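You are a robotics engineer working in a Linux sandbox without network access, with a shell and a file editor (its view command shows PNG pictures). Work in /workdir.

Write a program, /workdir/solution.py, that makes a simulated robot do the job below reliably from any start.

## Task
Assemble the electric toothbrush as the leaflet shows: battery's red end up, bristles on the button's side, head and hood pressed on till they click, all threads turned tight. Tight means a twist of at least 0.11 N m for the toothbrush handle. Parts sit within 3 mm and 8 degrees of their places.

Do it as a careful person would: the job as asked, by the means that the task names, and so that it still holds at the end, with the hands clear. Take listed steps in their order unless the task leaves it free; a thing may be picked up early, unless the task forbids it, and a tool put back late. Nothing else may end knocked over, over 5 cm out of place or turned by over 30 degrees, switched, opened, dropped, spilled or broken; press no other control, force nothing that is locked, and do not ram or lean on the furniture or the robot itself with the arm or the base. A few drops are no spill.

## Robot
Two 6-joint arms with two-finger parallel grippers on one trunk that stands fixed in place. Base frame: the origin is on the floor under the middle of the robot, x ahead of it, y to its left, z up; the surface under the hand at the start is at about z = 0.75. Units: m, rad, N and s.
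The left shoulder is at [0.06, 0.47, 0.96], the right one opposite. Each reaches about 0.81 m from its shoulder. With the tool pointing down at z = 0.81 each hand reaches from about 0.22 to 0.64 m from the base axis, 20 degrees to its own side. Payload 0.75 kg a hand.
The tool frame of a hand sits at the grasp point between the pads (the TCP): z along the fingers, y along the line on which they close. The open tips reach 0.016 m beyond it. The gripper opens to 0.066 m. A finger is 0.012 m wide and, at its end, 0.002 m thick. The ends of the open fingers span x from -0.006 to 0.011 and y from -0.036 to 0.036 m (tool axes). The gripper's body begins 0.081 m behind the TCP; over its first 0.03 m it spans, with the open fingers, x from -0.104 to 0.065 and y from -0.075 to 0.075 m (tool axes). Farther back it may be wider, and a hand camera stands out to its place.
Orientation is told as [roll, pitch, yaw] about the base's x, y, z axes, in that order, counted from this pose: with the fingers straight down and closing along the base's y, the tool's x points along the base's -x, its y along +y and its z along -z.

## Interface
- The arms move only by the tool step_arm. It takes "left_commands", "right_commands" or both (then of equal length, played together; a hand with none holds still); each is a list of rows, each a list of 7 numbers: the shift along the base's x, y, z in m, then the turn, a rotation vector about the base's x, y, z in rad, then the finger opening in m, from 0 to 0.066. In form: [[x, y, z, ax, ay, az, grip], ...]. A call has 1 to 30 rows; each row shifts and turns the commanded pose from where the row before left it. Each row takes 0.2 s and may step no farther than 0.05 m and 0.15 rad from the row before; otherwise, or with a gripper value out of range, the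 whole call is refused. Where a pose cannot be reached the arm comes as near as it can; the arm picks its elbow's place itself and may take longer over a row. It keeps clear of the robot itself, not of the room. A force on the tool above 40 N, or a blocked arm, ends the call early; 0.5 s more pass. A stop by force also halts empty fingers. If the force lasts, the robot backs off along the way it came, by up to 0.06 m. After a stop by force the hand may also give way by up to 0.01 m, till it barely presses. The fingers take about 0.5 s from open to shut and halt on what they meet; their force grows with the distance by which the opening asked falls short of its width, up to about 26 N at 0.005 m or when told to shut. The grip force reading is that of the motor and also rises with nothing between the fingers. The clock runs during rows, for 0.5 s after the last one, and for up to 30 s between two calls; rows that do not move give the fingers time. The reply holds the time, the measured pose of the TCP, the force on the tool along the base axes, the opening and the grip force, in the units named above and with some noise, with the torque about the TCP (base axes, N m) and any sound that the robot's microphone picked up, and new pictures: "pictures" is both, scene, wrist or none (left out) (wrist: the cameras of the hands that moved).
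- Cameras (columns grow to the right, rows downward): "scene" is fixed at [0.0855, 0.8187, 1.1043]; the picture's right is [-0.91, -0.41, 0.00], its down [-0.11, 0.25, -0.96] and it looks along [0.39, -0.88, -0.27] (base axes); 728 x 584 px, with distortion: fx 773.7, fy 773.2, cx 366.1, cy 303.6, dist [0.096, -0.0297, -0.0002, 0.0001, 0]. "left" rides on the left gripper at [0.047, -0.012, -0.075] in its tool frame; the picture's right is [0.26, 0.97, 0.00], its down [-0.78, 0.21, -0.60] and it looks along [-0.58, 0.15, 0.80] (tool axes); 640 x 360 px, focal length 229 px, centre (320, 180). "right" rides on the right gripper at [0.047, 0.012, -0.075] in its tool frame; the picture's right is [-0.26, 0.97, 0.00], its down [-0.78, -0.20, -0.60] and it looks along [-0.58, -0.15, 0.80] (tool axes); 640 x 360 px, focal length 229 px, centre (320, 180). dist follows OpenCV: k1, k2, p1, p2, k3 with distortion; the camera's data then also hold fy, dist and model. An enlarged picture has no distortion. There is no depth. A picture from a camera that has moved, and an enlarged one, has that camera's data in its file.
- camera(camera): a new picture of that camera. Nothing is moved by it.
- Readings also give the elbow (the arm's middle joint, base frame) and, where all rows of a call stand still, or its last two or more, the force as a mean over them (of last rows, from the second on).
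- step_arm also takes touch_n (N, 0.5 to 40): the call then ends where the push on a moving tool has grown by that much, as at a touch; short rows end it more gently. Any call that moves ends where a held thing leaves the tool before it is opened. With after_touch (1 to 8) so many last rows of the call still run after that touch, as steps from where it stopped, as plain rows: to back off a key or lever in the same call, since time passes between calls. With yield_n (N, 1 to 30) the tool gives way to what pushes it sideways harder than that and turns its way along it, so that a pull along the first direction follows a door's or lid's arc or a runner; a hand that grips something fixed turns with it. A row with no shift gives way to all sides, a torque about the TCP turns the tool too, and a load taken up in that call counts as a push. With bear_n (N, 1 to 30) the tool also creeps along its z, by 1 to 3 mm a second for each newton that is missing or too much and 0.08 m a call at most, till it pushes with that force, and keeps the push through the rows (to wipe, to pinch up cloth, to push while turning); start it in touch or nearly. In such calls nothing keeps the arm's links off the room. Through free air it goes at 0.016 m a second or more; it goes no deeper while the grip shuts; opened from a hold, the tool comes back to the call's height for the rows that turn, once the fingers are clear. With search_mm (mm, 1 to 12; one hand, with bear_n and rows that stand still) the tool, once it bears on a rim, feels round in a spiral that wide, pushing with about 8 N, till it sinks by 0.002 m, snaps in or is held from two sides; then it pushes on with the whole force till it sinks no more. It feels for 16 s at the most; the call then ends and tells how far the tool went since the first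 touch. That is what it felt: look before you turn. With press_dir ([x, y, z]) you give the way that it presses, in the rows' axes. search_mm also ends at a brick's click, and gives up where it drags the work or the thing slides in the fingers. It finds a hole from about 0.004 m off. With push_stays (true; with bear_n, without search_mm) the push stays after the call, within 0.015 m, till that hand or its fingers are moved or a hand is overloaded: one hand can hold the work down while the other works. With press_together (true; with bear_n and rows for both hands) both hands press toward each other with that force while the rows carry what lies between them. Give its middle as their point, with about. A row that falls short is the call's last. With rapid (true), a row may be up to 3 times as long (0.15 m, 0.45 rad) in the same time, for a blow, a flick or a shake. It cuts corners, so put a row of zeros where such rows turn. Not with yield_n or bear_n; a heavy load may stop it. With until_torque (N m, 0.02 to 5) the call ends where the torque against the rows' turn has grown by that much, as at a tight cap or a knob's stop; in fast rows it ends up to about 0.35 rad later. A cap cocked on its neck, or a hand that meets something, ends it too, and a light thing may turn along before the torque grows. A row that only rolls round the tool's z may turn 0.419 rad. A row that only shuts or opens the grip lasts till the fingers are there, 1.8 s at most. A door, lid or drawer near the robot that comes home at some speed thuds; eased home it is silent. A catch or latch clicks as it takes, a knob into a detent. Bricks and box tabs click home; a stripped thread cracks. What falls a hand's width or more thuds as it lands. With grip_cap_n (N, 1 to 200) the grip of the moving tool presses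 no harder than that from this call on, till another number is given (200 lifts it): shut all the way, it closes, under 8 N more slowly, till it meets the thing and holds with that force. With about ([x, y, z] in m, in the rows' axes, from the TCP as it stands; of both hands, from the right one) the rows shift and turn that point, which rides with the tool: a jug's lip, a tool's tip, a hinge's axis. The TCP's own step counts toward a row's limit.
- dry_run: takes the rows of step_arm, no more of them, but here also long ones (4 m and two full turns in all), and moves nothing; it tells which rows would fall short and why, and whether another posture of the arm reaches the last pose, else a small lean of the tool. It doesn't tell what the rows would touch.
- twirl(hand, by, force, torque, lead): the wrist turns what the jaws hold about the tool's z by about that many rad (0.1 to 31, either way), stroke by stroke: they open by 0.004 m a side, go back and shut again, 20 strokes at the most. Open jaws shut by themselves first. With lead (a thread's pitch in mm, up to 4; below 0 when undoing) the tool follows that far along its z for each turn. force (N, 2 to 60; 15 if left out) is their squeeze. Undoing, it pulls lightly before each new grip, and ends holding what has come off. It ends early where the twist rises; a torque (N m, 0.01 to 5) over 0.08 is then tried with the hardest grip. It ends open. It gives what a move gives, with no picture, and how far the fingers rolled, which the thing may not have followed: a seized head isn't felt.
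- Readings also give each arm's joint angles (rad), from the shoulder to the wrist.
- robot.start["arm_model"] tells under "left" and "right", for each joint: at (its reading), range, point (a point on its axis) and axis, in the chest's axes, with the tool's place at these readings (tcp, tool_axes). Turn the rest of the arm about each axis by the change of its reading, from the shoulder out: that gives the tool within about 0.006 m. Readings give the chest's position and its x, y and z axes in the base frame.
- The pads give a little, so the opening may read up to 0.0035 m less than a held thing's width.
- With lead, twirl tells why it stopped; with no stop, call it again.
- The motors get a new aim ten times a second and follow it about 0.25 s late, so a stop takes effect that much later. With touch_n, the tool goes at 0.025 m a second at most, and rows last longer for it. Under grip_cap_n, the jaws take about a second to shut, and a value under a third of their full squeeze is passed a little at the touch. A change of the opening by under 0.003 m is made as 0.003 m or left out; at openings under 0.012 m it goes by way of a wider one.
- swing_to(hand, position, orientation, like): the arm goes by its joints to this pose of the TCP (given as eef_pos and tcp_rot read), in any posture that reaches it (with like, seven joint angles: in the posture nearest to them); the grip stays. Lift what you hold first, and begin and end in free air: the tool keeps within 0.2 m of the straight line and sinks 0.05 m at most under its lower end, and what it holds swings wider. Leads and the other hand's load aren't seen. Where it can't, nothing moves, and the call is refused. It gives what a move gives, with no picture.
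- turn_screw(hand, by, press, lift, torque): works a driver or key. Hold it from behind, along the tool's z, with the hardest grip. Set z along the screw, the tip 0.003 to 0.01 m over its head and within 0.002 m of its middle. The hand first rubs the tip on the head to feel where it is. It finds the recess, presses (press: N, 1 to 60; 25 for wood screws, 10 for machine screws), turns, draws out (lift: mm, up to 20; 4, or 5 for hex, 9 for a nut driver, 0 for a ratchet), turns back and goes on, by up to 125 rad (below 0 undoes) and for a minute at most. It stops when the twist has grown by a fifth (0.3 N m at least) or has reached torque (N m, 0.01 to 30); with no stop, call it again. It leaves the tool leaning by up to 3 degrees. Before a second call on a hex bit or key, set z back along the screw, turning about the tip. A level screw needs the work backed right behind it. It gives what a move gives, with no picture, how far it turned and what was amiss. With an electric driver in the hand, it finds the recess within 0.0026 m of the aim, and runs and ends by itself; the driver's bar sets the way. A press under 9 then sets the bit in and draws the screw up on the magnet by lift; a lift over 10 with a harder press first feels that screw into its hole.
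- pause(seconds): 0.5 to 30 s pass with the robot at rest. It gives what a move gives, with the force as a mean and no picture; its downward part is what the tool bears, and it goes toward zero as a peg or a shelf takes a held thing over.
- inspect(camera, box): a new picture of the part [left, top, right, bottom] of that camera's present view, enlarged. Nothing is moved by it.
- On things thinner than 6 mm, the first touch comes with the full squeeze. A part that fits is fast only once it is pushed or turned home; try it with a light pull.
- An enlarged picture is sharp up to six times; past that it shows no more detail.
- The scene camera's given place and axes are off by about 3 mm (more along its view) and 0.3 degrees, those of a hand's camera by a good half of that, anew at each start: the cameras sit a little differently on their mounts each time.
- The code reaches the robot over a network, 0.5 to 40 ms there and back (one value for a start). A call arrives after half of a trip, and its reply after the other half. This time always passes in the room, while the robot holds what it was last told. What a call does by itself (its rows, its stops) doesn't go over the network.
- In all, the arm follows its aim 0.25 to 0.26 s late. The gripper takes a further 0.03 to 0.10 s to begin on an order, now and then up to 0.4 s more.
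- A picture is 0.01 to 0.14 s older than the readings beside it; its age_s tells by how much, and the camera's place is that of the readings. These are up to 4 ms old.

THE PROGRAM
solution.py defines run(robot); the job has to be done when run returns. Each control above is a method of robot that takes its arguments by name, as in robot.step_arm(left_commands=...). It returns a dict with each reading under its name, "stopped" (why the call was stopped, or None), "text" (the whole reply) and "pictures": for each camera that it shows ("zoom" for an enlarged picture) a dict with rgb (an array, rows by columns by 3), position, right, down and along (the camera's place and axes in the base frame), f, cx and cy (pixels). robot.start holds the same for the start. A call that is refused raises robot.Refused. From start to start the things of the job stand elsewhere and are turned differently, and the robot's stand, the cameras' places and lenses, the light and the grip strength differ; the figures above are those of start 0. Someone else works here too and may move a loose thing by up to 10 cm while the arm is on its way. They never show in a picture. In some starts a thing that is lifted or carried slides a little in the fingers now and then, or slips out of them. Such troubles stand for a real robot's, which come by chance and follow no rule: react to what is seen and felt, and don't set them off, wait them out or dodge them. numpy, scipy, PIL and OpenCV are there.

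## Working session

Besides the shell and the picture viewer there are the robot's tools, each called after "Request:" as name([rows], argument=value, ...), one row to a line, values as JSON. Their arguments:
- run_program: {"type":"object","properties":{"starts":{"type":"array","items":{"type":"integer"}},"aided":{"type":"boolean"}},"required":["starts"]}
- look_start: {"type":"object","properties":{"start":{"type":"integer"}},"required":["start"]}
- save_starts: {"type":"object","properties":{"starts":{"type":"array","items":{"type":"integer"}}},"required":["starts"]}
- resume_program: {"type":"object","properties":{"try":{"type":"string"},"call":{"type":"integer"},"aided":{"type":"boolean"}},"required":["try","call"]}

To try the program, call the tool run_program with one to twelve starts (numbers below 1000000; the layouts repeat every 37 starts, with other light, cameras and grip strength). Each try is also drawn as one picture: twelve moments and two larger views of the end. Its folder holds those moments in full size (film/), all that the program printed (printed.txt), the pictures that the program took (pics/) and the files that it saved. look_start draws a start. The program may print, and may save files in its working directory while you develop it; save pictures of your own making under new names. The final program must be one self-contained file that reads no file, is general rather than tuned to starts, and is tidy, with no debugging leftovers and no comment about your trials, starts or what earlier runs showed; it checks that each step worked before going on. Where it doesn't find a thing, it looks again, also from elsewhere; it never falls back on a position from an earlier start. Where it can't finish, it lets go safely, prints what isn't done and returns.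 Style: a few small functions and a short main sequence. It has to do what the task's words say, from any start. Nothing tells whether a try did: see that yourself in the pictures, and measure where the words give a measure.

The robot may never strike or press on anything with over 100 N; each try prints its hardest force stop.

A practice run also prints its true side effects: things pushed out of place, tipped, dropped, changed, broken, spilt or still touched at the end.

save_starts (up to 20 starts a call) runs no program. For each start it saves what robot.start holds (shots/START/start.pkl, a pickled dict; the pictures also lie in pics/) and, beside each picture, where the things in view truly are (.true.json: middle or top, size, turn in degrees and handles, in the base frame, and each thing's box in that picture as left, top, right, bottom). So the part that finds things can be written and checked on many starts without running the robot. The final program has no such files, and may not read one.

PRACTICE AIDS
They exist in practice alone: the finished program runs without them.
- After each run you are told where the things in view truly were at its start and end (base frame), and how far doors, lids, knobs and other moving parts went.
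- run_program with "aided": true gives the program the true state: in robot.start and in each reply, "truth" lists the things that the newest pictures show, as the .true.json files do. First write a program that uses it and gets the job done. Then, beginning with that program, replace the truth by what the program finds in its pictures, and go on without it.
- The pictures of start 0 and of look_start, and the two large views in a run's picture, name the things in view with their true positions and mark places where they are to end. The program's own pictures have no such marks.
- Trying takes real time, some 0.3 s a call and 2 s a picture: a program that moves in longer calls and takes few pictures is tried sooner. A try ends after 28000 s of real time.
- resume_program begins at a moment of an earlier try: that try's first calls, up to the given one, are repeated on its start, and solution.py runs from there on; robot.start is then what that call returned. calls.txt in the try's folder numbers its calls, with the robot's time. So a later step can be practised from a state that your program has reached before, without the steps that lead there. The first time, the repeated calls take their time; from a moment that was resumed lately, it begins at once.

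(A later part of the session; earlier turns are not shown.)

```bash
cd /workdir && cat src/i_parts.py src/j_grips.py src/k_handling.py
```

```text
# ------------------------------------------------------ keeping track of parts

FAIR, CLEAR = 0.33, 0.47


def end_for_end(shape, T):
    return T @ pose(Z * shape.height, spin(X, np.pi))


def respin(views, body, span):
    """Try the head at spins up to so many degrees off, as its tufts also fit one row aside. Gives the support."""
    fits = []
    for T in spun(body.T, np.arange(-span, span + 1, 3) * DEG):
        trial = Guess(T, spot(T, 20 * MM), (0.6, 0.6, 1, 1, 1, 1), body.shape)
        fits.append((adjust(views, [trial], (5, 4, 3, 2.5, 2, 2), cameras=False)[0], trial.T))
    supports, poses = zip(*fits)
    LOG('respin', '', [max(supports), np.median(supports)], by=3 * np.argmax(supports) - span)
    if max(supports) > np.median(supports) + 0.06:
        body.T = poses[np.argmax(supports)]
    return max(supports)


def sight(bench, arm, name):
    """Fit a resting thing in an enlarged picture. Gives the support and the view."""
    view = bench.picture(arm, envelope(bench.shapes[name], bench.at[name]))
    if view is None:
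        return 0, None
    fits = []
    for across_mm, tilt in ((3, 4), (2, 10), (7, 4)):
        view.T, body = view.expected, resting(bench, name, bench.at[name], across_mm, tilt)
        support = match([view], body)
        if name == "head":
            support = respin([view], body, 45)
        colour = 1 if name == "foot" else likeness([view], name, body.T[None])[0]
        fits.append((support * min(0.5 + 1.25 * colour, 1), body.T, view.T))
        if fits[-1][0] > CLEAR:
            break
    support, T, view.T = max(fits, key=lambda fit: fit[0])
    LOG('sight', name, view, [Guess(T, spot(T), 1, body.shape)], [fit[0] for fit in fits])
    if support > FAIR:
        bench.at[name] = T
    return support, view


def find_open_end(bench, views):
    """Fit the hood both ways round and take the better. Gives by how much it is better."""
    T, fits = bench.at["hood"], []
    for U in (T, end_for_end(SHAPES["hood"], T)):
        body = resting(bench, "hood", U, 2, 3)
        fits.append((np.mean([hunt([view], body, 1000) for view in views]), body))
    (worse, _), (better, body) = sorted(fits, key=lambda fit: fit[0])
    adjust(views, [body], (8, 6, 4, 3, 2, 2))
    LOG('ends', 'hood', views[-1], [body], [better, worse])
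    bench.at["hood"] = body.T
    return better - worse


def examine(bench, name):
    """Look closely at a loose part; at a lying hood from several sides, to tell its ends apart. Gives the support."""
    arm = min(bench.free_arms(), key=lambda arm: norm(arm.shoulder - spot(bench.at[name])))
    best, views = 0, []
    for _ in range(4):
        T = bench.at[name]
        before = [view.T[:3, 3] - spot(T) for view in views]
        try:
            bench.watch(arm, envelope(SHAPES[name], T), 0.16, 0.24, lambda d: 1.5 * norm(across(unit(d), T[:3, 2])) ** 2
                        + 2 * np.min([angle(d, b) for b in before] + [0 * d[:, 0] + 0.8], 0), [name])
        except NoWay:
            return best or FAIR + 0.01
        support, view = sight(bench, arm, name)
        best, views = max(best, support), views + [view] * bool(support > FAIR)
        if name != "hood" or not views or at_home(bench, name, bench.at[name]):
            break
        if find_open_end(bench, views) > 0.035 and len(views) > 1:
            break
    return best


def search(bench, name, poses):
    """Examine these places till one clearly shows the part; else take the best, if it is fair. Gives the support."""
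    best, found = FAIR, {}
    bench.at.pop(name, None)
    for bench.at[name] in poses:
        support, T = examine(bench, name), bench.at.pop(name)
        if support > best:
            best, found = support, {name: T}
        if best > CLEAR:
            break
    bench.at.update(found)
    return best


def find_parts(bench, names, views, last):
    """Find these loose parts in the views, then look at each. Till then, its likeliest place counts as taken."""
    likely = {name: places(bench, name, views, [last[name]] if name in last else []) for name in names}
    bench.at.update({name: poses[0] for name, poses in likely.items() if poses})
    bench.unexplored, sure = 0, []
    for name, poses in likely.items():
        taken = bench.group(sure).solids
        if search(bench, name, [T for T in poses if distance(taken, spot(T, SHAPES[name].height / 2)) > 2 * MM]) > CLEAR:
            sure.append(name)


# ------------------------------------------------- choosing grips and places

# In millimetres: where along a part it may be held, and its thickness there; how high above the desk it sits on the
# toothbrush, and the heights at which it halts on its way down. Last, the most that it is pressed with (N).
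Part = namedtuple("Part", "heights thickness seat stops press")
PARTS = {"foot": Part((35,), 27, 0, (), 0),
         "battery": Part((41, 37, 12), 14.2, 6, (45, 12), 0),
         "handle": Part((30, 23, 70), 27.5, 29, (65, 44, 29.5), 0),
         "ring": Part((4.5,), 16.5, 107, (141, 122, 110), 0),
         "head": Part((20, 15), 11, 115, (141, 125), 21),
         "hood": Part((30, 38, 22, 50, 64), 24, 99, (189, 150, 118, 102.5), 27)}
TILTS = np.array([-125, -90, -70, -55, -45, -30, 0, 20, 35, 45, 55, 62, 70, 80, 90, 105, 125]) * DEG
SPINS = np.arange(48) * np.pi / 24
STAND_OFF = 60 * MM
PAD = np.array([3, 0, 9]) * MM


def opening(name, spare=12):
    return (PARTS[name].thickness + spare) * MM


def holding(tilts, heights, depth):
    """A part's poses in the tool's frame when it is held at these tilts and heights (mm), so deep in the fingers."""
    return pose((3 * X + np.c_[depth] * Z) * MM, spin(Y, np.pi + tilts)) @ pose(-Z * np.c_[heights] * MM)


@functools.lru_cache(None)
def grips(name):
    """The part's pose in the tool's frame for each way to hold it, and the cost of each at each spin round the part."""
    shape, heights = SHAPES[name], PARTS[name].heights
    tilt, height, depth = (a.ravel() for a in np.meshgrid(TILTS, heights, (5, 9, 12)))
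    holds = holding(tilt, height, depth)
    axis = place(holds, core(shape, 20))
    fits = (distance(shape.solids, place(inv(holds), HAND_BALLS[:, :3])) > HAND_BALLS[:, 3] + 3 * MM).all(1)
    fits &= ((axis[..., 2] > 22 * MM - STAND_OFF) | (np.abs(axis[..., 0]) > 30 * MM)).all(1)
    cost = np.abs(tilt - 40 * DEG) + (tilt < 0) + 0.06 * depth + 0.02 * np.abs(height - heights[0])
    cost = cost[:, None] + 0 * SPINS
    if name == "head":
        bristles = -spun(holds[:, None], -SPINS)[..., :3, 1]
        askew = angle(bristles, -holds[:, None, :3, 0])
        cost += np.where((np.abs(bristles[..., 1]) > 0.3) & (np.abs(tilt[:, None]) < 60 * DEG), np.inf, np.minimum(askew, 1.2))
    return holds[fits], cost[fits]


def effort(bench, arm, name, tools, rise):
    """What it costs to have the tool at each of these poses, to rise from there and to draw back."""
    shape, tools = tools.shape[:-2], tools.reshape(-1, 4, 4)
    q, cost = postures(arm, tools)
    back = -tools[:, :3, 2] * STAND_OFF
    for shift, spare in ((0 * back, 0.5 * MM), (back / 3, 2 * MM), (back, 6 * MM), (0 * back + Z * rise, 2 * MM)):
        k = np.flatnonzero(cost < 8)
        if len(k):
            there = arm.reach(moved(tools[k], shift[k]), np.sign(q[k, 4]))
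            room = bench.clearance(arm, there, opening(name), [name]) - spare
            cost[k] += 0.4 * awkwardness(there) + np.where(room > 0, 0.6 * np.exp(-np.abs(room) / (3 * MM)), np.inf)
            cost[k] += np.where(np.abs(there - q[k]).max(1) < 0.8, 0, np.inf)
    return np.where(cost < 8, cost, np.inf).reshape(shape)


def efforts(bench, name, T, rise=40 * MM, coarse=1):
    """The effort at a part's pose for each arm, each grip and each spin round the part."""
    tools = spun(T, SPINS[::coarse]) @ inv(grips(name)[0])[:, None]
    return np.repeat([effort(bench, arm, name, tools, rise) for arm in bench.arms], coarse, 2)


def choose_grip(bench, name, take, put):
    """From the efforts at two places: the least cost, with its arm and the part's pose in that tool."""
    holds, liking = grips(name)
    cost = liking + take + put.min(2, keepdims=True) + RNG.random((len(holds), 1)) * min(0.3 * bench.mishaps, 0.9)
    a, h, s = np.unravel_index(cost.argmin(), cost.shape)
    return cost.min(), bench.arms[a], spun(holds[h], -SPINS[s])


def goal_on_toothbrush(bench, name):
    """Where a part is let go, and how far above that it is brought."""
    stops = PARTS[name].stops
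    return bench.at["foot"] @ lift(stops[-1]), (stops[0] + 22 - stops[-1]) * MM


def surely_on_desk(bench, points, margin):
    """Whether each point lies no farther out than the boards do, by a margin."""
    frame = inv(bench.at["leaflet"])
    corners = np.vstack([place(frame @ bench.at[name], SHAPES[name].members[0][0].points) for name in BOARDS])
    x, y, _ = np.moveaxis(place(frame, points), -1, 0)
    return (y > corners[:, 1].min() + margin) & (x > corners[:, 0].min() + margin) & (x < corners[:, 0].max() - margin)


def free_points(bench, name):
    """Points that are surely on the desk, and the room round each."""
    points = bench.area(0.01)
    points = ground(bench, points[surely_on_desk(bench, points, 15 * MM)])
    return points, distance(bench.group(set(bench.at) - {name}).solids, points + Z * 5 * MM)


def from_above(arm, points, height, roll=0):
    """The posture with the fingers straight down at a height over each point (mm), and the wrist at this roll."""
    q = arm.reach(pose(points + Z * height * MM, TOOL_DOWN), 1)
    q[..., 5] = arm.mirror * roll
    return q


def screwing_effort(arm, points):
    return sum(awkwardness(from_above(arm, points, height)) for height in (105, 165))


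def choose_site(bench):
    """Where the foot should stand for the work, if it is not well enough where it is."""
    points, room = free_points(bench, "foot")
    here = spot(bench.at["foot"])
    points = np.vstack([here, points])
    room = np.r_[distance(bench.group(set(bench.at) - {"foot"}).solids, here + Z * 5 * MM), room]
    far = np.max([norm((points - arm.shoulder)[:, :2]) for arm in bench.arms], 0)
    cost = (np.min([screwing_effort(arm, points) for arm in bench.arms], 0) * 3 + 6 * np.maximum(far - 0.66, 0)
            + np.exp((35 * MM - room) / 0.01) + norm(points - here))
    best = 1 + np.where(room > 27 * MM, cost, np.inf)[1:].argmin()
    LOG('site', '', here=here, cost=cost[0], best=points[best], there=cost[best])
    return pose(points[best]) if cost[0] > cost[best] + 0.8 else None


def resting_places(bench, name, upright, shun="foot"):
    """Poses on the bare desk from which a part is likely to be taken more easily, the most promising first."""
    shape = SHAPES[name]
    points, room = free_points(bench, name)
    solids = bench.group(set(bench.at) - {name}).solids
    if upright:
        poses = pose(points, spin(Z, -np.pi / 2))
    else:
        axes = heading(np.arange(90, 271, 30) * DEG)
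        poses = along(points[:, None] + Z * shape.radius + axes * -shape.height / 2, axes).reshape(-1, 4, 4)
        poses = poses[surely_on_desk(bench, place(poses, core(shape, 2)), 0).all(1)]
    axis = place(poses, core(shape))
    room = distance(solids, axis * (1, 1, 0) + Z * (DESK + 5 * MM)).min(1) - shape.radius
    far = np.sort([norm(axis[:, 3] - arm.shoulder) for arm in bench.arms], 0)
    cost = np.exp((16 * MM - room) / 0.01) + 8 * np.maximum(far[0] - 0.52, 0) + 3 * far[1] + 0.5 * poses[:, 0, 2]
    cost += np.exp((0.055 - distance(bench.group({"foot", shun} - {name}).solids, axis[:, 3])) / 0.025)
    poses = poses[room > 4 * MM][np.argsort(cost[room > 4 * MM])]
    while len(poses):
        yield poses[0]
        poses = poses[norm(place(poses, core(shape, 2)) - place(poses[0], core(shape, 2))).max(1) > 0.045]


def choose_stopover(bench, name, take, put=None, shun="foot"):
    """The best place at which to set a part down on its way: the cost of the harder leg, the pose, the arm and the hold."""
    best = np.inf, None, None, None
    poses = resting_places(bench, name, name in ("ring", "head"), shun)
    for count, T in zip(range(90 * int(np.isfinite(take.min()))), poses):
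        between = efforts(bench, name, T, coarse=1 if name == "head" else 4)
        first, arm, hold = choose_grip(bench, name, take, between)
        onward = 0 if put is None else min(choose_grip(bench, name, between, put)[0], 6 + between.min())
        cost = max(first - 1.5, onward) + 0.01 * count
        if cost < best[0]:
            best = cost, T, arm, hold
        if best[0] < 2.2 + 0.04 * count:
            break
    return best


# --------------------------------------------------------- taking and putting

def grip_point(arm):
    """Where the held part's axis passes between the pads, in the tool's frame."""
    return spot(arm.hold, (PAD - spot(arm.hold)) @ arm.hold[:3, 2])


def look_at(bench, arm, name):
    """See where a thing stands to this hand."""
    support, view = sight(bench, arm, name)
    if support <= FAIR:
        raise Mishap(f"the {name} is not where it was")
    arm.trust(view)
    return view


def grips_it(arm, name):
    return 0.6 * PARTS[name].thickness < arm.gap / MM < PARTS[name].thickness + 3.5


def shut_on(arm, name):
    arm.fingers(0)
    LOG('gap', name, gap=arm.gap * 1e3, force=arm.reply[arm.side + '_grasp_force'])
    if not grips_it(arm, name):
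        raise Mishap(f"the fingers missed the {name}")


def pick(bench, arm, name, hold):
    """Grip a part so that it has this pose in the tool's frame."""
    T = bench.at[name] @ inv(hold)
    arm.fingers(opening(name))
    bench.travel(arm, arm.reach(T @ lift(-STAND_OFF / MM), np.sign(postures(arm, T)[0][4])))
    look_at(bench, arm, name)
    T, arm.hold = bench.at[name] @ inv(hold), hold
    arm.approach(T, grip_point(arm), T[:3, 2], 2.2 * MM)
    LOG('grasp', name, miss=arm.miss(T, grip_point(arm)) * 1e3, turn=offset(T, arm.T, T[:3, 3])[3:] / DEG)
    shut_on(arm, name)
    take_over(bench, arm, name)


def take_over(bench, arm, name):
    """Count a thing as held, midway between the fingers."""
    H = inv(arm.T) @ bench.at.pop(name)
    arm.hold = pose(spot(H) * (1, 0, 1), arc(H[:3, 2], H[:3, 2] * (1, 0, 1)) @ H[:3, :3])
    arm.load = name


def rise(arm, by):
    arm.glide(moved(arm.T, Z * by), pace=4 * MM)


def held(bench, arm, slide):
    """A guess for the part in the hand, which may have slid by some millimetres."""
    T = arm.T @ arm.hold
    side = unit(across(arm.T[:3, 1], T[:3, 2]))
    axes = np.stack([np.cross(side, T[:3, 2]), side, T[:3, 2]], 1)
    return Guess(T, place(arm.T, grip_point(arm)), (slide, 0.7, slide, 1, 1.5 * slide, 2), bench.shapes[arm.load], axes)


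def check_load(bench, arm):
    """See how the part lies in the fingers."""
    view = bench.picture(arm, envelope(bench.shapes[arm.load], arm.T @ arm.hold))
    near, far = held(bench, arm, 1.5), held(bench, arm, 5)
    if "foot" in bench.at:
        near.shape = far.shape = screened(near, resting(bench, "foot", bench.at["foot"], 1, 1))
    support, body = max((hunt([view], near, 2000, 4, 8) + 0.04, near), (hunt([view], far, 5000, 5, 8), far),
                        key=lambda fit: fit[0])
    LOG('load', arm.load, view, [body], support, change=offset(body.T, body.expected, body.about) * np.repeat([1e3, 1 / DEG], 3))
    if support > 0.3:
        arm.hold = inv(arm.T) @ body.T


def tool_for(arm, T):
    """The tool's pose, near its present one, that has the held part at T; round parts may be spun."""
    now = arm.T @ arm.hold
    if arm.load != "head":
        T = pose(spot(T), arc(now[:3, 2], T[:3, 2]) @ now[:3, :3])
    return T @ inv(arm.hold)


def carry(bench, arm, parts, height):
    """Bring the held part to a height over the easiest of these poses."""
    tools = parts @ inv(arm.hold)
    cost = effort(bench, arm, arm.load, tools, height)
    if np.isinf(cost.min()):
        raise Mishap(f"the {arm.load} cannot be put in its place as it is held")
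    T = tools[cost.argmin()]
    bench.travel(arm, arm.reach(moved(T, Z * height), np.sign(postures(arm, T)[0][4])))
    return parts[cost.argmin()]


def let_go(arm, spare):
    """Open the fingers and draw the hand back along them."""
    arm.steer(arm.relaxed())
    arm.load = None
    arm.fingers(arm.gap + spare * MM)
    arm.glide(arm.T @ lift(-STAND_OFF / MM), pace=4 * MM)


def put_down(bench, arm, T):
    """Set the held part on the desk at T, spun as suits the arm."""
    name = arm.load
    T = carry(bench, arm, spun(T, SPINS), 40 * MM)
    check_load(bench, arm)
    view = take_bearings(bench, arm)
    if view:
        arm.trust(view)
    goal, point = T @ inv(arm.hold), grip_point(arm)
    arm.approach(moved(goal, Z * 5 * MM), point, -Z, 4 * MM)
    arm.advance(moved(goal, -Z * 3 * MM), point, -Z, 2 * MM, give=4 * MM)
    LOG('down', name, miss=arm.miss(goal, point) * 1e3)
    bench.at[name] = T
    let_go(arm, 14)
    look_at(bench, arm, name)


def unload(bench, arm):
    """Set the held part down wherever that is easy."""
    for upright in (True, False):
        for _, T in zip(range(15), resting_places(bench, arm.load, upright)):
            if effort(bench, arm, arm.load, spun(T, SPINS) @ inv(arm.hold), 40 * MM).min() < 4:
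                return put_down(bench, arm, T)
    raise Mishap(f"there is no place to put the {arm.load} down")


def move(bench, name, T, arm, hold):
    LOG('move', name, to=spot(T) * 1e3, axis=T[:3, 2], tilt=np.arctan2(-hold[0, 2], -hold[2, 2]) / DEG, left=arm.mirror < 0)
    pick(bench, arm, name, hold)
    rise(arm, 40 * MM)
    put_down(bench, arm, T)


def direct_grip(bench, name):
    """The best way to take a part to the toothbrush at once, and the efforts at both ends."""
    take, put = efforts(bench, name, bench.at[name]), efforts(bench, name, *goal_on_toothbrush(bench, name))
    return choose_grip(bench, name, take, put), take, put


def hindrances(bench, name):
    """For each other loose part, about what this one would cost without it; the least first."""
    axis, found = place(bench.at[name], core(SHAPES[name])), []
    for other in sorted(set(bench.at) & set(HOMES) - {name}):
        apart = distance(bench.group([other]).solids, axis).min()
        T = bench.at.pop(other)
        (cost, _, _), take, _ = direct_grip(bench, name)
        bench.at[other] = T
        found.append((min(cost + 0.5, take.min() + 7 + 20 * apart, 12 + 20 * apart), other))
    return sorted(found)


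def improve(bench, name, cost, take, put):
    """Move a part that is hard to get, or one that hinders it. Tells whether that was worth doing."""
    detour, *way_round = choose_stopover(bench, name, take, put)
    for promise, other in sorted([(detour + 2 * (name == "head"), name), *hindrances(bench, name)]):
        if promise < cost - 1.5:
            first, *how = (detour, *way_round) if other == name else choose_stopover(
                bench, other, efforts(bench, other, bench.at[other]), shun=name)
            if np.isfinite(first):
                move(bench, other, *how)
                return True
    return False


def plan_grip(bench, name):
    """The arm and the hold that take a part to the toothbrush; things are moved first where there is no good one."""
    if name not in bench.at:
        raise Mishap(f"the {name} is not to be found")
    for changes_left in (3, 2, 1, 0):
        (cost, arm, hold), take, put = direct_grip(bench, name)
        LOG('grip', name, cost=min(cost, 99), tilt=np.arctan2(-hold[0, 2], -hold[2, 2]) / DEG, left=arm.mirror < 0, take=min(take.min(), 99))
        if cost < 4.5 or not (changes_left and improve(bench, name, cost, take, put)):
            break
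    if np.isinf(cost):
        raise Mishap(f"the {name} cannot be brought to the toothbrush")
    return arm, hold
```

```bash
cd /workdir && cat src/l_build.py src/m_main.py
```

```text
# ----------------------------------------------------- building the toothbrush

BUTTON = np.array([0, -13.8, 76.5]) * MM
SCREWED_HOME, PITCH, TIGHT = 24, 2.5, 0.22


def joint_region(bench, name, T):
    """Points round the lower end of a part at T and round the toothbrush below it."""
    stack = bench.shapes["foot"]
    low = min(spot(T)[2] - DESK, stack.height) - 35 * MM - 0.7 * SHAPES[name].height
    return np.vstack([envelope(SHAPES[name], T, high=65 * MM), envelope(stack, bench.at["foot"], low)])


def stand_by(bench, arm, name, T, near=0.2):
    """Let the other hand's camera watch a part at T and the toothbrush, from the side."""
    own = unit(across(place(arm.T, arm.mount[:3, 3]) - spot(bench.at["foot"]), Z))
    front = -bench.at["foot"][:3, 1] * (name == "head")
    bench.watch(bench.other(arm), joint_region(bench, name, T), near, near + 0.13,
                lambda d: (unit(d) @ front - 4 * norm(d) - 2 * unit(d)[:, 2] ** 2
                           - 3 * np.abs(np.abs(unit(across(d, Z)) @ own) - 0.45)), ["foot"])


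def see_joint(bench, arm, name, part):
    """Fit a part and the toothbrush together, in both hands' pictures. Gives the part's support."""
    for _ in range(2):
        part.T, base = part.expected, resting(bench, "foot", bench.at["foot"], 2, 0.1)
        views = [bench.picture(a, joint_region(bench, name, part.T)) for a in (arm, bench.other(arm))]
        if None in views:
            raise Mishap("the toothbrush is out of sight")
        supports = match_pair(views, part, base, views[0] if arm.load else base)
        if supports[1] > 0.27 and views[0].support > 0.25:
            break
        LOG('misfit', name, views[0], [part, base], [*supports, views[0].support])
    else:
        raise Mishap("the toothbrush is not where it was")
    if name == "head":
        respin(views, part, 24)
    for view in views:
        LOG('joint', name, view, [part, base], supports, **({} if view is views[0] else dict(change=offset(part.T, part.expected, part.about) * np.repeat([1e3, 1 / DEG], 3), off=(spot(part.T) - spot(base.T)) * 1e3, tilt=part.T[:2, 2] / DEG, spin=rotvec((inv(base.T) @ part.T)[:3, :3])[2] / DEG)))
    arm.trust(views[0])
    bench.at["foot"] = base.T
    if name == "head":
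        any(find_button(bench, view) for view in views)
    return supports[0]


def measure(bench, arm):
    """See how the held part stands to the toothbrush."""
    for _ in range(2):
        part = held(bench, arm, 1.5)
        if see_joint(bench, arm, arm.load, part) > (0.19 if arm.load == "battery" else 0.27):
            arm.hold = inv(arm.T) @ part.T
            return
        check_load(bench, arm)
    raise Mishap(f"the {arm.load} is not to be seen in the hand")


def on_toothbrush(bench, T):
    """How high (mm) a part at T is on the toothbrush, or None if it is not on it."""
    x, y, z = spot(inv(bench.at["foot"]) @ T)
    if np.hypot(x, y) < 8 * MM and 0 < z < bench.shapes["foot"].height and T[2, 2] > 0.9:
        return z / MM


def tip_height(arm):
    return (spot(arm.T @ arm.hold)[2] - DESK) / MM


def over_axis(bench, arm, height):
    """The tool's pose that has the held part upright on the toothbrush's axis; the hood makes way for the bristles."""
    aside = -3 * Y * (arm.load == "hood" and height > 140)
    return tool_for(arm, bench.at["foot"] @ pose((aside + height * Z) * MM))


def misalignment(bench, arm, height):
    """How far the held part's lower end is off the toothbrush's axis (mm), and how far it is turned amiss (degrees)."""
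    T, tip = over_axis(bench, arm, height), spot(arm.hold)
    return norm(arm.miss(T, tip)[:2]) / MM, norm(offset(T, arm.T, tip)[3:] * (1, 1, 0.7)) / DEG


def hover(bench, arm, height):
    """Bring the held part's lower end down to this height over the toothbrush, by sight."""
    for _ in range(5):
        measure(bench, arm)
        if max(misalignment(bench, arm, height)) < 1.8 and abs(tip_height(arm) - height) < 4:
            return
        arm.approach(over_axis(bench, arm, height), spot(arm.hold), -Z, 2 * MM)


def sink(bench, arm, height):
    """Lower the held part to this height, more firmly while it is seen to be centred. Tells whether it got there."""
    for give in (6, 8, 10):
        arm.advance(over_axis(bench, arm, height), spot(arm.hold), -Z, 2.5 * MM, give * MM, 1.1 * MM)
        measure(bench, arm)
        aside, askew = misalignment(bench, arm, height)
        if arm.clicked or tip_height(arm) < height + 2.7:
            return arm.clicked or arm.load != "head" or askew < 3
        if aside > 1.2:
            break
    return False


def thread_on(bench, arm):
    """Get the held part down onto the toothbrush, from stop to stop; where it catches, lift it and aim anew."""
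    first, *stops = PARTS[arm.load].stops
    for _ in range(6):
        if on_toothbrush(bench, arm.T @ arm.hold) is None:
            hover(bench, arm, first)
        else:
            measure(bench, arm)
        if all(tip_height(arm) < height or sink(bench, arm, height) for height in stops):
            return
        LOG('caught', arm.load, at=tip_height(arm), amiss=misalignment(bench, arm, 0))
        rise(arm, (first + 10 - tip_height(arm)) * MM)
    raise Mishap(f"the {arm.load} does not go on")


def press_home(arm):
    """Press the held part down, harder and harder, till it clicks."""
    T, part, force = arm.T, PARTS[arm.load], 6
    while not arm.clicked and force <= part.press and tip_height(arm) > part.seat - 8:
        before = tip_height(arm)
        arm.steer(arm.bear(arm.reach(moved(T, Z * (arm.T - T)[2, 3])) + arm.sag, force, spot(arm.hold)))
        LOG('press', arm.load, f=force, tip=tip_height(arm), F=arm.reply[arm.side + '_force'], gap=arm.gap * 1e3, side=(arm.T - T)[:2, 3] * 1e3)
        force += 3 * (tip_height(arm) > before - 1)


def see_seat(bench, arm, name, height):
    """The pose of a part that is expected on the toothbrush at about this height."""
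    T = bench.at["foot"] @ lift(height)
    part = Guess(T, spot(T), (1.5, 1.5, 3, 1, 1, 4), SHAPES[name])
    if see_joint(bench, arm, name, part) < 0.25 or on_toothbrush(bench, part.T) is None:
        raise Mishap(f"the {name} is not on the toothbrush")
    return part.T


def clasp(bench, arm, height, roll):
    """The tool's pose on the toothbrush's axis with the fingers straight down, and the wrist at this roll."""
    T = pose(spot(bench.at["foot"], height * MM), TOOL_DOWN)
    return spun(T, roll - arm.mirror * arm.reach(T, 1)[5])


def wrist_arm(bench):
    return min(bench.free_arms(), key=lambda arm: screwing_effort(arm, spot(bench.at["foot"])))


def go_above(bench, arm, roll):
    arm.fingers(opening("handle"))
    bench.travel(arm, arm.reach(clasp(bench, arm, 155, roll), 1))


def grip_handle(bench, arm):
    """Grip the handle from above, clear of its button."""
    T = clasp(bench, arm, bench.built["handle"] + 80, arm.mirror * arm.q[5])
    arm.approach(T, PAD * Z, -Z, 1.5 * MM)
    LOG('clasp', '', miss=arm.miss(T, PAD * Z) * 1e3, tilt=arm.T[:2, 2] / DEG)
    shut_on(arm, "handle")
    if arm.gap < 21.5 * MM:
        raise Mishap("the handle is gripped amiss")


def twist_handle(bench, arm, by, force):
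    """Grip the handle, push it down with this force and turn it."""
    grip_handle(bench, arm)
    arm.steer(arm.push(force) + ROLL * arm.mirror * by)
    LOG('twisted', '', F=arm.reply[arm.side + '_force'], z=(arm.T[2, 3] - DESK) * 1e3)
    let_go(arm, 16)


def see_handle(bench, arm):
    """Note how high the handle sits on the foot. Gives how far (mm) it has yet to go down."""
    height = bench.built.pop("handle")
    bench.note_seat("foot", 0)
    try:
        height = max(on_toothbrush(bench, see_seat(bench, arm, "handle", height)), SCREWED_HOME)
    finally:
        bench.note_seat("handle", height)
    return height - SCREWED_HOME


def screw_down(bench):
    """Screw the handle down, pushing so that the desk holds the foot."""
    arm, force, left = wrist_arm(bench), 20, np.inf
    go_above(bench, arm, -2.6)
    stand_by(bench, arm, "handle", bench.at["foot"] @ lift(60), near=0.28)
    for _ in range(7):
        before, left = left, see_handle(bench, arm)
        if left < 0.5 or before < 1.5 and left < 1.2:
            return bench.note_seat("handle", SCREWED_HOME)
        force = min(force + 5 * (before - left < 1), 30)
        twist_handle(bench, arm, min(2 * np.pi * left / PITCH + 1.2, 5.2), force)
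        go_above(bench, arm, -2.6 if left > 1.5 else -1)
    raise Mishap("the handle does not screw down")


def side_grips(bench, arm, poses):
    """The tool's poses for a level grip on the foot at each of its poses, and their efforts."""
    tools = spun(poses[..., None, None, :, :], SPINS[::2]) @ inv(holding(np.array([90, -90]) * DEG, 12, 6))[:, None]
    tools = tools.reshape(*poses.shape[:-2], -1, 4, 4)
    return tools, effort(bench, arm, "foot", tools, 0)


def meeting_posture(bench, arm):
    """A posture that holds the toothbrush up, over the desk, where the other hand can get at its foot."""
    here, points = spot(bench.at["foot"]), bench.area(0.05)
    points = np.vstack([here, points[surely_on_desk(bench, points, 0)]])
    points = np.vstack([points + Z * height * MM for height in (90, 125)])
    q = from_above(arm, points, SCREWED_HOME + 80, -1)
    easiest = np.sort(np.minimum(side_grips(bench, bench.other(arm), pose(points))[1], 5))[:, :4]
    cost = awkwardness(q) + easiest.mean(1) + 5 * norm(points - here)
    cost[~(bench.clearance(arm, q, WIDE, ["foot"]) > 0.02) | (bench.room(points, ["foot"]) < 0.04)] = np.inf
    LOG('meet', '', cost=cost.min(), at=points[cost.argmin()], here=here)
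    if not cost.min() < 6:
        raise Mishap("there is no room to hold the toothbrush with both hands")
    return q[cost.argmin()]


def grip_foot(bench, arm):
    """Let the other hand grip the foot of the toothbrush that this arm holds up."""
    helper = bench.other(arm)
    tools, cost = side_grips(bench, helper, arm.T @ arm.hold)
    q = postures(helper, tools)[0]
    cost[~(bench.between_arms(helper, q) > 0)] = np.inf
    best = cost.argmin()
    if np.isinf(cost[best]):
        raise Mishap("the other hand cannot get at the foot")
    hold = inv(tools[best]) @ arm.T @ arm.hold
    helper.fingers(52 * MM)
    bench.travel(helper, helper.reach(tools[best] @ lift(-STAND_OFF / MM), np.sign(q[best, 4])))
    body = held(bench, arm, 3)
    view = bench.picture(helper, envelope(body.shape, body.T, high=70 * MM))
    support = 0 if view is None else match([view], body)
    LOG('foot', '', view, [body], support, change=offset(body.T, body.expected, body.about) * np.repeat([1e3, 1 / DEG], 3))
    if support < FAIR:
        raise Mishap("the toothbrush is not to be seen in the hand")
    helper.trust(view)
    arm.hold, T = inv(arm.T) @ body.T, body.T @ inv(hold)
    helper.approach(T, spot(hold, 12 * MM), T[:3, 2], 1.5 * MM)
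    helper.fingers(0)
    LOG('footgrip', '', miss=helper.miss(T, spot(hold, 12 * MM)) * 1e3, gap=helper.gap * 1e3)
    if not 26 * MM < helper.gap < 36 * MM:
        raise Mishap("the fingers missed the foot")


def wrench(arm, idle):
    """Turn the handle in small steps till it takes the twist that is sought, beyond that of the idle wrist."""
    twists = [0]
    for _ in range(70):
        twists.append(arm.twist(0.02 if twists[-1] > 0.07 else 0.05, 1) - idle)
        if np.mean(twists[-2:]) > TIGHT:
            LOG('tight', '', twists, idle=idle)
            return
    raise Mishap("the handle does not get tight")


def tighten(bench):
    """Lift the toothbrush, hold its foot with the other hand, turn the handle tight and stand it down again."""
    arm, site = wrist_arm(bench), bench.at["foot"]
    meeting = meeting_posture(bench, arm)
    go_above(bench, arm, -1)
    look_at(bench, arm, "foot")
    grip_handle(bench, arm)
    take_over(bench, arm, "foot")
    rise(arm, 40 * MM)
    bench.travel(arm, meeting)
    idle = arm.twist(0.3, 8)
    try:
        grip_foot(bench, arm)
        KEEP(bench, 'both')
        wrench(arm, idle)
    finally:
        let_go(bench.other(arm), 22)
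    put_down(bench, arm, site)


def find_button(bench, view):
    """Tells whether the view shows the whole button; if so, the foot's -y is made to point to it."""
    base = spot(bench.at["foot"])
    sides = bearing(view.T[:3, 3] - base) + np.arange(-62, 63) * DEG
    points = base + norm(BUTTON[:2]) * heading(sides)[:, None] + Z * (BUTTON[2] + np.arange(-6, 7)[:, None] * MM)
    u, v, seen = view.pixels(view.project(points))
    redness = view.tone[v, u, 1] / view.tone[v, u, 0]
    teal = (seen & (redness < np.percentile(redness, 75) - 0.1)).sum(1)
    side = sides @ teal / max(teal.sum(), 1)
    LOG('button', '', count=teal.sum(), width=(teal > 3).sum(), at=side / DEG, off=(side - sides[62]) / DEG)
    near = np.abs(sides - side) < 25 * DEG
    whole = 400 < teal.sum() < min(700, 1.1 * teal[near].sum()) and abs(side - sides[62]) < 38 * DEG and seen[near].all()
    if whole:
        bench.at["foot"] = pose(base, spin(Z, side + np.pi / 2))
    return whole


def turn_button(bench, side):
    """Turn the toothbrush on the desk till its button points to this side."""
    arm = wrist_arm(bench)
    for roll in (0, 1.05, -1.05, 2.1, -2.1, 2.8):
        go_above(bench, arm, roll)
        if find_button(bench, look_at(bench, arm, "foot")):
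            break
    else:
        raise Mishap("the button is not to be seen")
    by = wrap(bearing(-bench.at["foot"][:3, 1]) - side)
    if abs(by) > 10 * DEG:
        go_above(bench, arm, -by / 2)
        look_at(bench, arm, "foot")
        twist_handle(bench, arm, by, -np.inf)
        bench.at["foot"] = spun(bench.at["foot"], -by)


def see_button(bench, front):
    """Look at the toothbrush from this side to see exactly where its button points. Tells whether it points there."""
    arm = min(bench.free_arms(), key=lambda arm: angle(across(arm.shoulder - spot(bench.at["foot"]), Z), front))
    region = envelope(bench.shapes["foot"], bench.at["foot"], 40 * MM, 110 * MM)
    bench.watch(arm, region, 0.14, 0.26, lambda d: 5 * unit(across(d, Z)) @ front + unit(d) @ front, ["foot"])
    return find_button(bench, look_at(bench, arm, "foot")) and angle(-bench.at["foot"][:3, 1], front) < 20 * DEG


def face_button(bench, arm, hold):
    """Turn the button to where the bristles of a head in this hold go best; with the head in hand, only check it."""
    T, height = goal_on_toothbrush(bench, "head")
    fronts = -spun(T, SPINS)[:, :3, 1]
    cost = np.minimum(effort(bench, arm, "head", spun(T, SPINS) @ inv(hold), height), 9) + 2 * np.maximum(fronts[:, 0], 0)
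    front = fronts[0 if arm.load else sum(np.roll(cost, k) for k in (-1, 0, 0, 1)).argmin()]
    for _ in range(3):
        if not arm.load:
            turn_button(bench, bearing(front))
        if see_button(bench, front):
            return
    raise Mishap("the button does not face the right way")


def fetch(bench, name):
    """Get a part into a hand and over the toothbrush. Gives that arm."""
    arm = bench.holder(name)
    arm, hold = (arm, arm.hold) if arm else plan_grip(bench, name)
    seated = not arm.load and on_toothbrush(bench, bench.at[name])
    if name == "head" and not seated:
        face_button(bench, arm, hold)
    if not arm.load:
        pick(bench, arm, name, hold)
        KEEP(bench, name + '_held')
        if not seated:
            rise(arm, 40 * MM)
    if not seated:
        T, height = goal_on_toothbrush(bench, name)
        carry(bench, arm, spun(T, SPINS[:1 if name == "head" else None]), height)
        arm.clicked = bench.other(arm).clicked = False
    return arm


def accept(bench, arm, name):
    """Count a part that was left on the toothbrush as built in, if it sits in its place."""
    part = PARTS[name]
    bench.at[name] = bench.at["foot"] @ lift(part.seat)
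    T = bench.at[name] = see_seat(bench, arm, name, part.seat)
    if on_toothbrush(bench, T) < part.seat + 2.5 and (arm.clicked or bench.other(arm).clicked or not part.press):
        del bench.at[name]
        bench.note_seat(name, part.seat)
        if name == "head" and angle(T[:3, 1], bench.at["foot"][:3, 1]) > 9 * DEG:
            raise Defeat("the head has clicked in with its bristles beside the button")


def fit_part(bench, name):
    """Put a part on the toothbrush, and see that it sits in its place."""
    for _ in range(3):
        if name in bench.built:
            return
        arm = fetch(bench, name)
        stand_by(bench, arm, name, bench.at["foot"] @ lift((PARTS[name].stops[0] + PARTS[name].seat) / 2))
        check_load(bench, arm)
        KEEP(bench, name + '_brought')
        thread_on(bench, arm)
        press_home(arm)
        bench.at[name] = arm.T @ arm.hold
        let_go(arm, 22)
        accept(bench, arm, name)
    if name not in bench.built:
        raise Mishap(f"the {name} does not go home")


def place_foot(bench):
    """Stand the foot where both arms can work on it."""
    site = choose_site(bench)
    if site is not None:
        cost, arm, hold = choose_grip(bench, "foot", efforts(bench, "foot", bench.at["foot"]), efforts(bench, "foot", site))
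        if np.isfinite(cost):
            move(bench, "foot", site, arm, hold)


# ------------------------------------------------------------------- the job

def withdraw(bench, arm):
    """Get a hand away from things after a mishap; it keeps a part that it still holds."""
    name = arm.load
    if name:
        arm.fingers(0)
        down = "foot" in bench.at and (on_toothbrush(bench, arm.T @ arm.hold) or np.inf) < PARTS[name].stops[-1] + 2.7
        if grips_it(arm, name) and not down:
            clear = 40 * MM if name == "foot" else bench.shapes["foot"].height + 25 * MM
            with contextlib.suppress(Mishap):
                rise(arm, np.clip(clear - tip_height(arm) * MM, MM, 0.12))
            return
        bench.at[name] = arm.T @ arm.hold
    if name or bench.clearance(arm, arm.q, arm.gap) < 20 * MM:
        let_go(arm, 16)


def look_on_toothbrush(bench, name):
    """See whether a part has stayed on the toothbrush."""
    arm = wrist_arm(bench)
    T = bench.at[name] = bench.at["foot"] @ lift(PARTS[name].seat)
    bench.watch(arm, joint_region(bench, name, T), 0.18, 0.28, lambda d: -2 * unit(d)[:, 2], ["foot", name])
    stand_by(bench, arm, name, T)
    try:
        accept(bench, arm, name)
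    except Mishap:
        del bench.at[name]


def take_stock(bench):
    """Find everything anew."""
    last = {name: T for name, T in bench.at.items() if name in HOMES}
    above = [name for name, T in last.items() if norm((spot(T) - spot(bench.at.get("foot", pose())))[:2]) < 12 * MM]
    views = survey(bench)
    SAVE(bench, views)
    for name in above:
        bench.unexplored = 0.04
        look_on_toothbrush(bench, name)
    loose = [name for name in SEARCH_ORDER if name not in {**bench.built, **bench.at} and not bench.holder(name)]
    find_parts(bench, loose, views, {name: last[name] for name in last.keys() - above})


def recover(bench, keep):
    """Get the hands clear, find everything anew, and put down what is held unless it is to be kept."""
    for arm in bench.arms:
        withdraw(bench, arm)
    take_stock(bench)
    for arm in bench.arms:
        if arm.load not in (None, keep):
            unload(bench, arm)
    if "handle" not in bench.built and not any(arm.load for arm in bench.arms):
        place_foot(bench)


def persevere(bench, step, *names):
    """Do a step; after a mishap, take stock and try it again. Tells whether it got done."""
    for bench.mishaps in range(7):
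        try:
            if bench.mishaps:
                recover(bench, keep=names[0] if names and bench.mishaps % 2 else None)
            step(bench, *names)
            return True
        except Defeat as defeat:
            print(f"Giving up: {defeat}")
            break
        except Exception as mishap:
            TRACE(bench, mishap)
            print(f"Mishap: {mishap}")
    return False


def clear_hands(bench):
    for arm in bench.arms:
        if arm.load:
            unload(bench, arm)
    park(bench)


SEARCH_ORDER = ("ring", "battery", "handle", "head", "hood")
STEPS = [("finding the parts", take_stock), ("standing the foot", place_foot),
         ("putting the battery in", fit_part, "battery"), ("putting the handle on", fit_part, "handle"),
         ("screwing the handle down", screw_down), ("tightening the handle", tighten),
         ("putting the ring on", fit_part, "ring"),
         ("pressing the head on", fit_part, "head"), ("pressing the hood on", fit_part, "hood")]
```

```bash
cd /workdir && cat dev/x.sh dev/ed.py; for f in 29 30 31; do echo "--- $f"; cat dev/t$f.py; done; cat dev/l.sh dev/show.sh
```

```text
#!/bin/bash
# run a dev script on top of the library
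cd /workdir; cat src/[a-y]_*.py dev/dbg.py "$1" > tmp/_x.py; shift; python3 tmp/_x.py "$@"
def sub(f,a,b,cnt=1):
    f='/workdir/src/'+f if '/' not in f else f
    s=open(f).read(); assert a in s,(f,a); open(f,'w').write(s.replace(a,b,cnt))
def cut(f,a,b,new):
    f='/workdir/src/'+f if '/' not in f else f
    s=open(f).read(); i=s.index(a); j=s.index(b,i) if b else len(s); open(f,'w').write(s[:i]+new+s[j:])
--- 29
D=pickle.load(open('tmp/hoods.pkl','rb'))
bad={('053_125',43),('053_125',45),('053_125',47),('053_125',49),('053_125',13),('052_152',5),('052_152',7),('052_152',9)}
D=[x for x in D if (x[0],x[1]) not in bad and x[0] not in('042_82','052_152')]
class Glass(Lathe):
    def hides(s,p,e): return np.zeros(p.shape[:2],bool)
P=[(0,12),(82.4,12),(84,10.5)]
def ends(rims,gap=1.0):
    g=Glass(P,rims,gap); g.walls=[]; return g
MOD={'A':(SHAPES['hood'],SHAPES['hood']),
 'B':(Glass(P,[(0,12),(0,10.7),(82.4,12),(84,10.5),(82.4,10.7)],1.4),ends([(0,12),(0,10.7),(82.4,12),(84,10.5),(82.4,10.7)])),
 'C':(Glass(P,[(0,12),(0,10.7),(82.4,12),(84,10.5)],1.4),ends([(0,12),(0,10.7),(82.4,12),(84,10.5)]))}
out=[]
for run,n,d,T in D[int(sys.argv[1])::2]:
    row={}
    for blur in (0,1.3):
        v=thaw(d)
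        if blur:
            v.tone=cv2.GaussianBlur(v.tone,(0,0),blur); v.grain=max(float(np.median(norm(np.abs(np.diff(cv2.blur(v.tone,(1,5)),axis=1)))))*2.5,.001)
        for k,(fit,sc) in MOD.items():
            r=[]
            for U in (T,end_for_end(fit,T)):
                body=Guess(U,spot(U,.042),(1,1,1.5,2,2,2),fit); hunt([v],body,300,2,4)
                body.shape=sc; w,c=edge_terms(v,body,[],2)[2]; r.append(w/(c+25))
            row[k+str(blur)]=r
    e=place(inv(T),v.T[:3,3]); out.append((run,n,T,row,[np.degrees(np.arctan2(e[2]-z*MM,norm(e[:2]))) for z in(0,84)]))
pickle.dump(out,open(f'tmp/ends{sys.argv[1]}.pkl','wb'))
--- 30
O=sorted(pickle.load(open('tmp/ends0.pkl','rb'))+pickle.load(open('tmp/ends1.pkl','rb')),key=lambda x:x[:2])
G=[]
for o in O:
    for g in G:
        if g[0][0]==o[0] and norm(spot(g[0][2],.042)-spot(o[2],.042))<.012: g.append(o); break
    else: G.append([o])
keys=list(O[0][3]); M=[]; A=[]
for g in G:
    m=np.array([[ (o[3][k][0]-o[3][k][1])*np.sign(o[2][:3,2]@g[0][2][:3,2]) for k in keys] for o in g]); m*=np.sign(m.sum())
    print(g[0][0],len(g),m.mean(0).round(3),m.min(0).round(3)); M+=list(m); A+=[o[4] for o in g]
M=np.array(M); print(keys,'\nmean',M.mean(0),'\nsd',M.std(0),'\nwrong',(M<=0).sum(0),len(M))
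A=np.abs(A).min(1)
for lo,hi in((0,5),(5,10),(10,20),(20,90)): k=(A>=lo)&(A<hi); print(lo,hi,k.sum(),M[k].mean(0),(M[k]<=0).sum(0))
--- 31
O=pickle.load(open('runs/054_start125/ends.pkl','rb')); ims=[]
class Glass(Lathe):
    def hides(s,p,e): return np.zeros(p.shape[:2],bool)
P=[(0,12),(82.4,12),(84,10.5)]
G=Glass(P,[(0,12),(0,10.7),(82.4,12),(84,10.5)],.7); G2=Glass(P,[(0,12),(0,10.7),(82.4,12),(84,10.5),(82.4,10.7)],.7)
for T,d,C in O:
    v=thaw(d); row=[]
    if T[1,2]>0: T=end_for_end(G,T); C=C[::-1]
    C=[thaw(c) for c in C]
    for c in C: c.T=v.T@inv(v.expected)@c.T
    for c,z in zip(C,(0,84)):
        im=cv2.GaussianBlur(c.rgb[:,:,::-1].astype(np.float32),(0,0),1.2); u=c.project(spot(T,z*MM)); im=cv2.getRectSubPix(im,(340,340),tuple(map(float,u)))
        m=np.median(im[100:-100,100:-100],axis=(0,1)); im=np.clip((im-m)*4*150/m+128,0,255).astype('uint8'); e=place(inv(T),v.T[:3,3])
        cv2.putText(im,f'z{z} {np.degrees(np.arctan2(e[2]-z*MM,norm(e[:2]))):.0f} {c.f/c.depth(spot(T,z*MM))/1e3:.1f}',(2,22),0,.7,(0,0,255),2); ims.append(im)
    for shape in (SHAPES['hood'],G,G2):
        for V in ([v],C):
            r=[np.mean([hunt([c],Guess(U,spot(T,z*MM),(.7,.7,.7,1,1,1),shape),300,3,5) for c,z in zip(V,(42,) if len(V)==1 else (0,84))]) for U in (T,end_for_end(G,T))]
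            row.append(r[0]-r[1])
    print(np.round(row,3),round(v.grain,4),round(C[0].grain,4),round(v.support,2))
tile(ims,6,'tmp/a.png',(250,250))
#!/bin/bash
# brief log: l.sh run [pattern]
cd /workdir; for d in runs/$1*; do echo "== $d"; grep -v "adv " $d/log.txt | awk '!/joint/ || /change/' | grep -E "${2:-MISHAP|caught|move |grip |stopped|twist|snap|thud|crack}" | cut -c1-${3:-200}; done
#!/bin/bash
# show.sh run cols n1 n2 ... : tile logged views
cd /workdir; python3 - "$@" <<'EOF2'
import sys,cv2,glob,numpy as np
run=glob.glob('runs/'+sys.argv[1]+'*')[0]; cols=int(sys.argv[2]); ns=[int(a) for a in sys.argv[3:]]
fs=[f'{run}/v{n:03d}.jpg' for n in ns] if ns else sorted(glob.glob(run+'/v*.jpg'))
W=min(1500//cols,728); ims=[cv2.imread(f) for f in fs]; ims=[cv2.resize(i,(W,W*9//16),interpolation=cv2.INTER_AREA) for i in ims]; ims+=[ims[0]*0]*(-len(ims)%cols)
cv2.imwrite('tmp/a.png',np.vstack([np.hstack(ims[i:i+cols]) for i in range(0,len(ims),cols)]))
EOF2
```

```bash
cd /workdir && grep -n "hood\|MISHAP" runs/054_start125/log.txt | cut -c1-210 | tail -70
```

```text
1:0 sight hood [0.32, 0.34, 0.34]
2:1 sight hood [0.47, 0.39, 0.47]
3:2 sight hood [0.33, 0.34, 0.36]
4:3 sight hood [0.36, 0.36, 0.36]
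5:4 sight hood [0.34, 0.33, 0.32]
6:5 sight hood [0.35, 0.31, 0.35]
7:6 sight hood [0.38, 0.38, 0.38]
8:7 sight hood [0.38, 0.38, 0.38]
```

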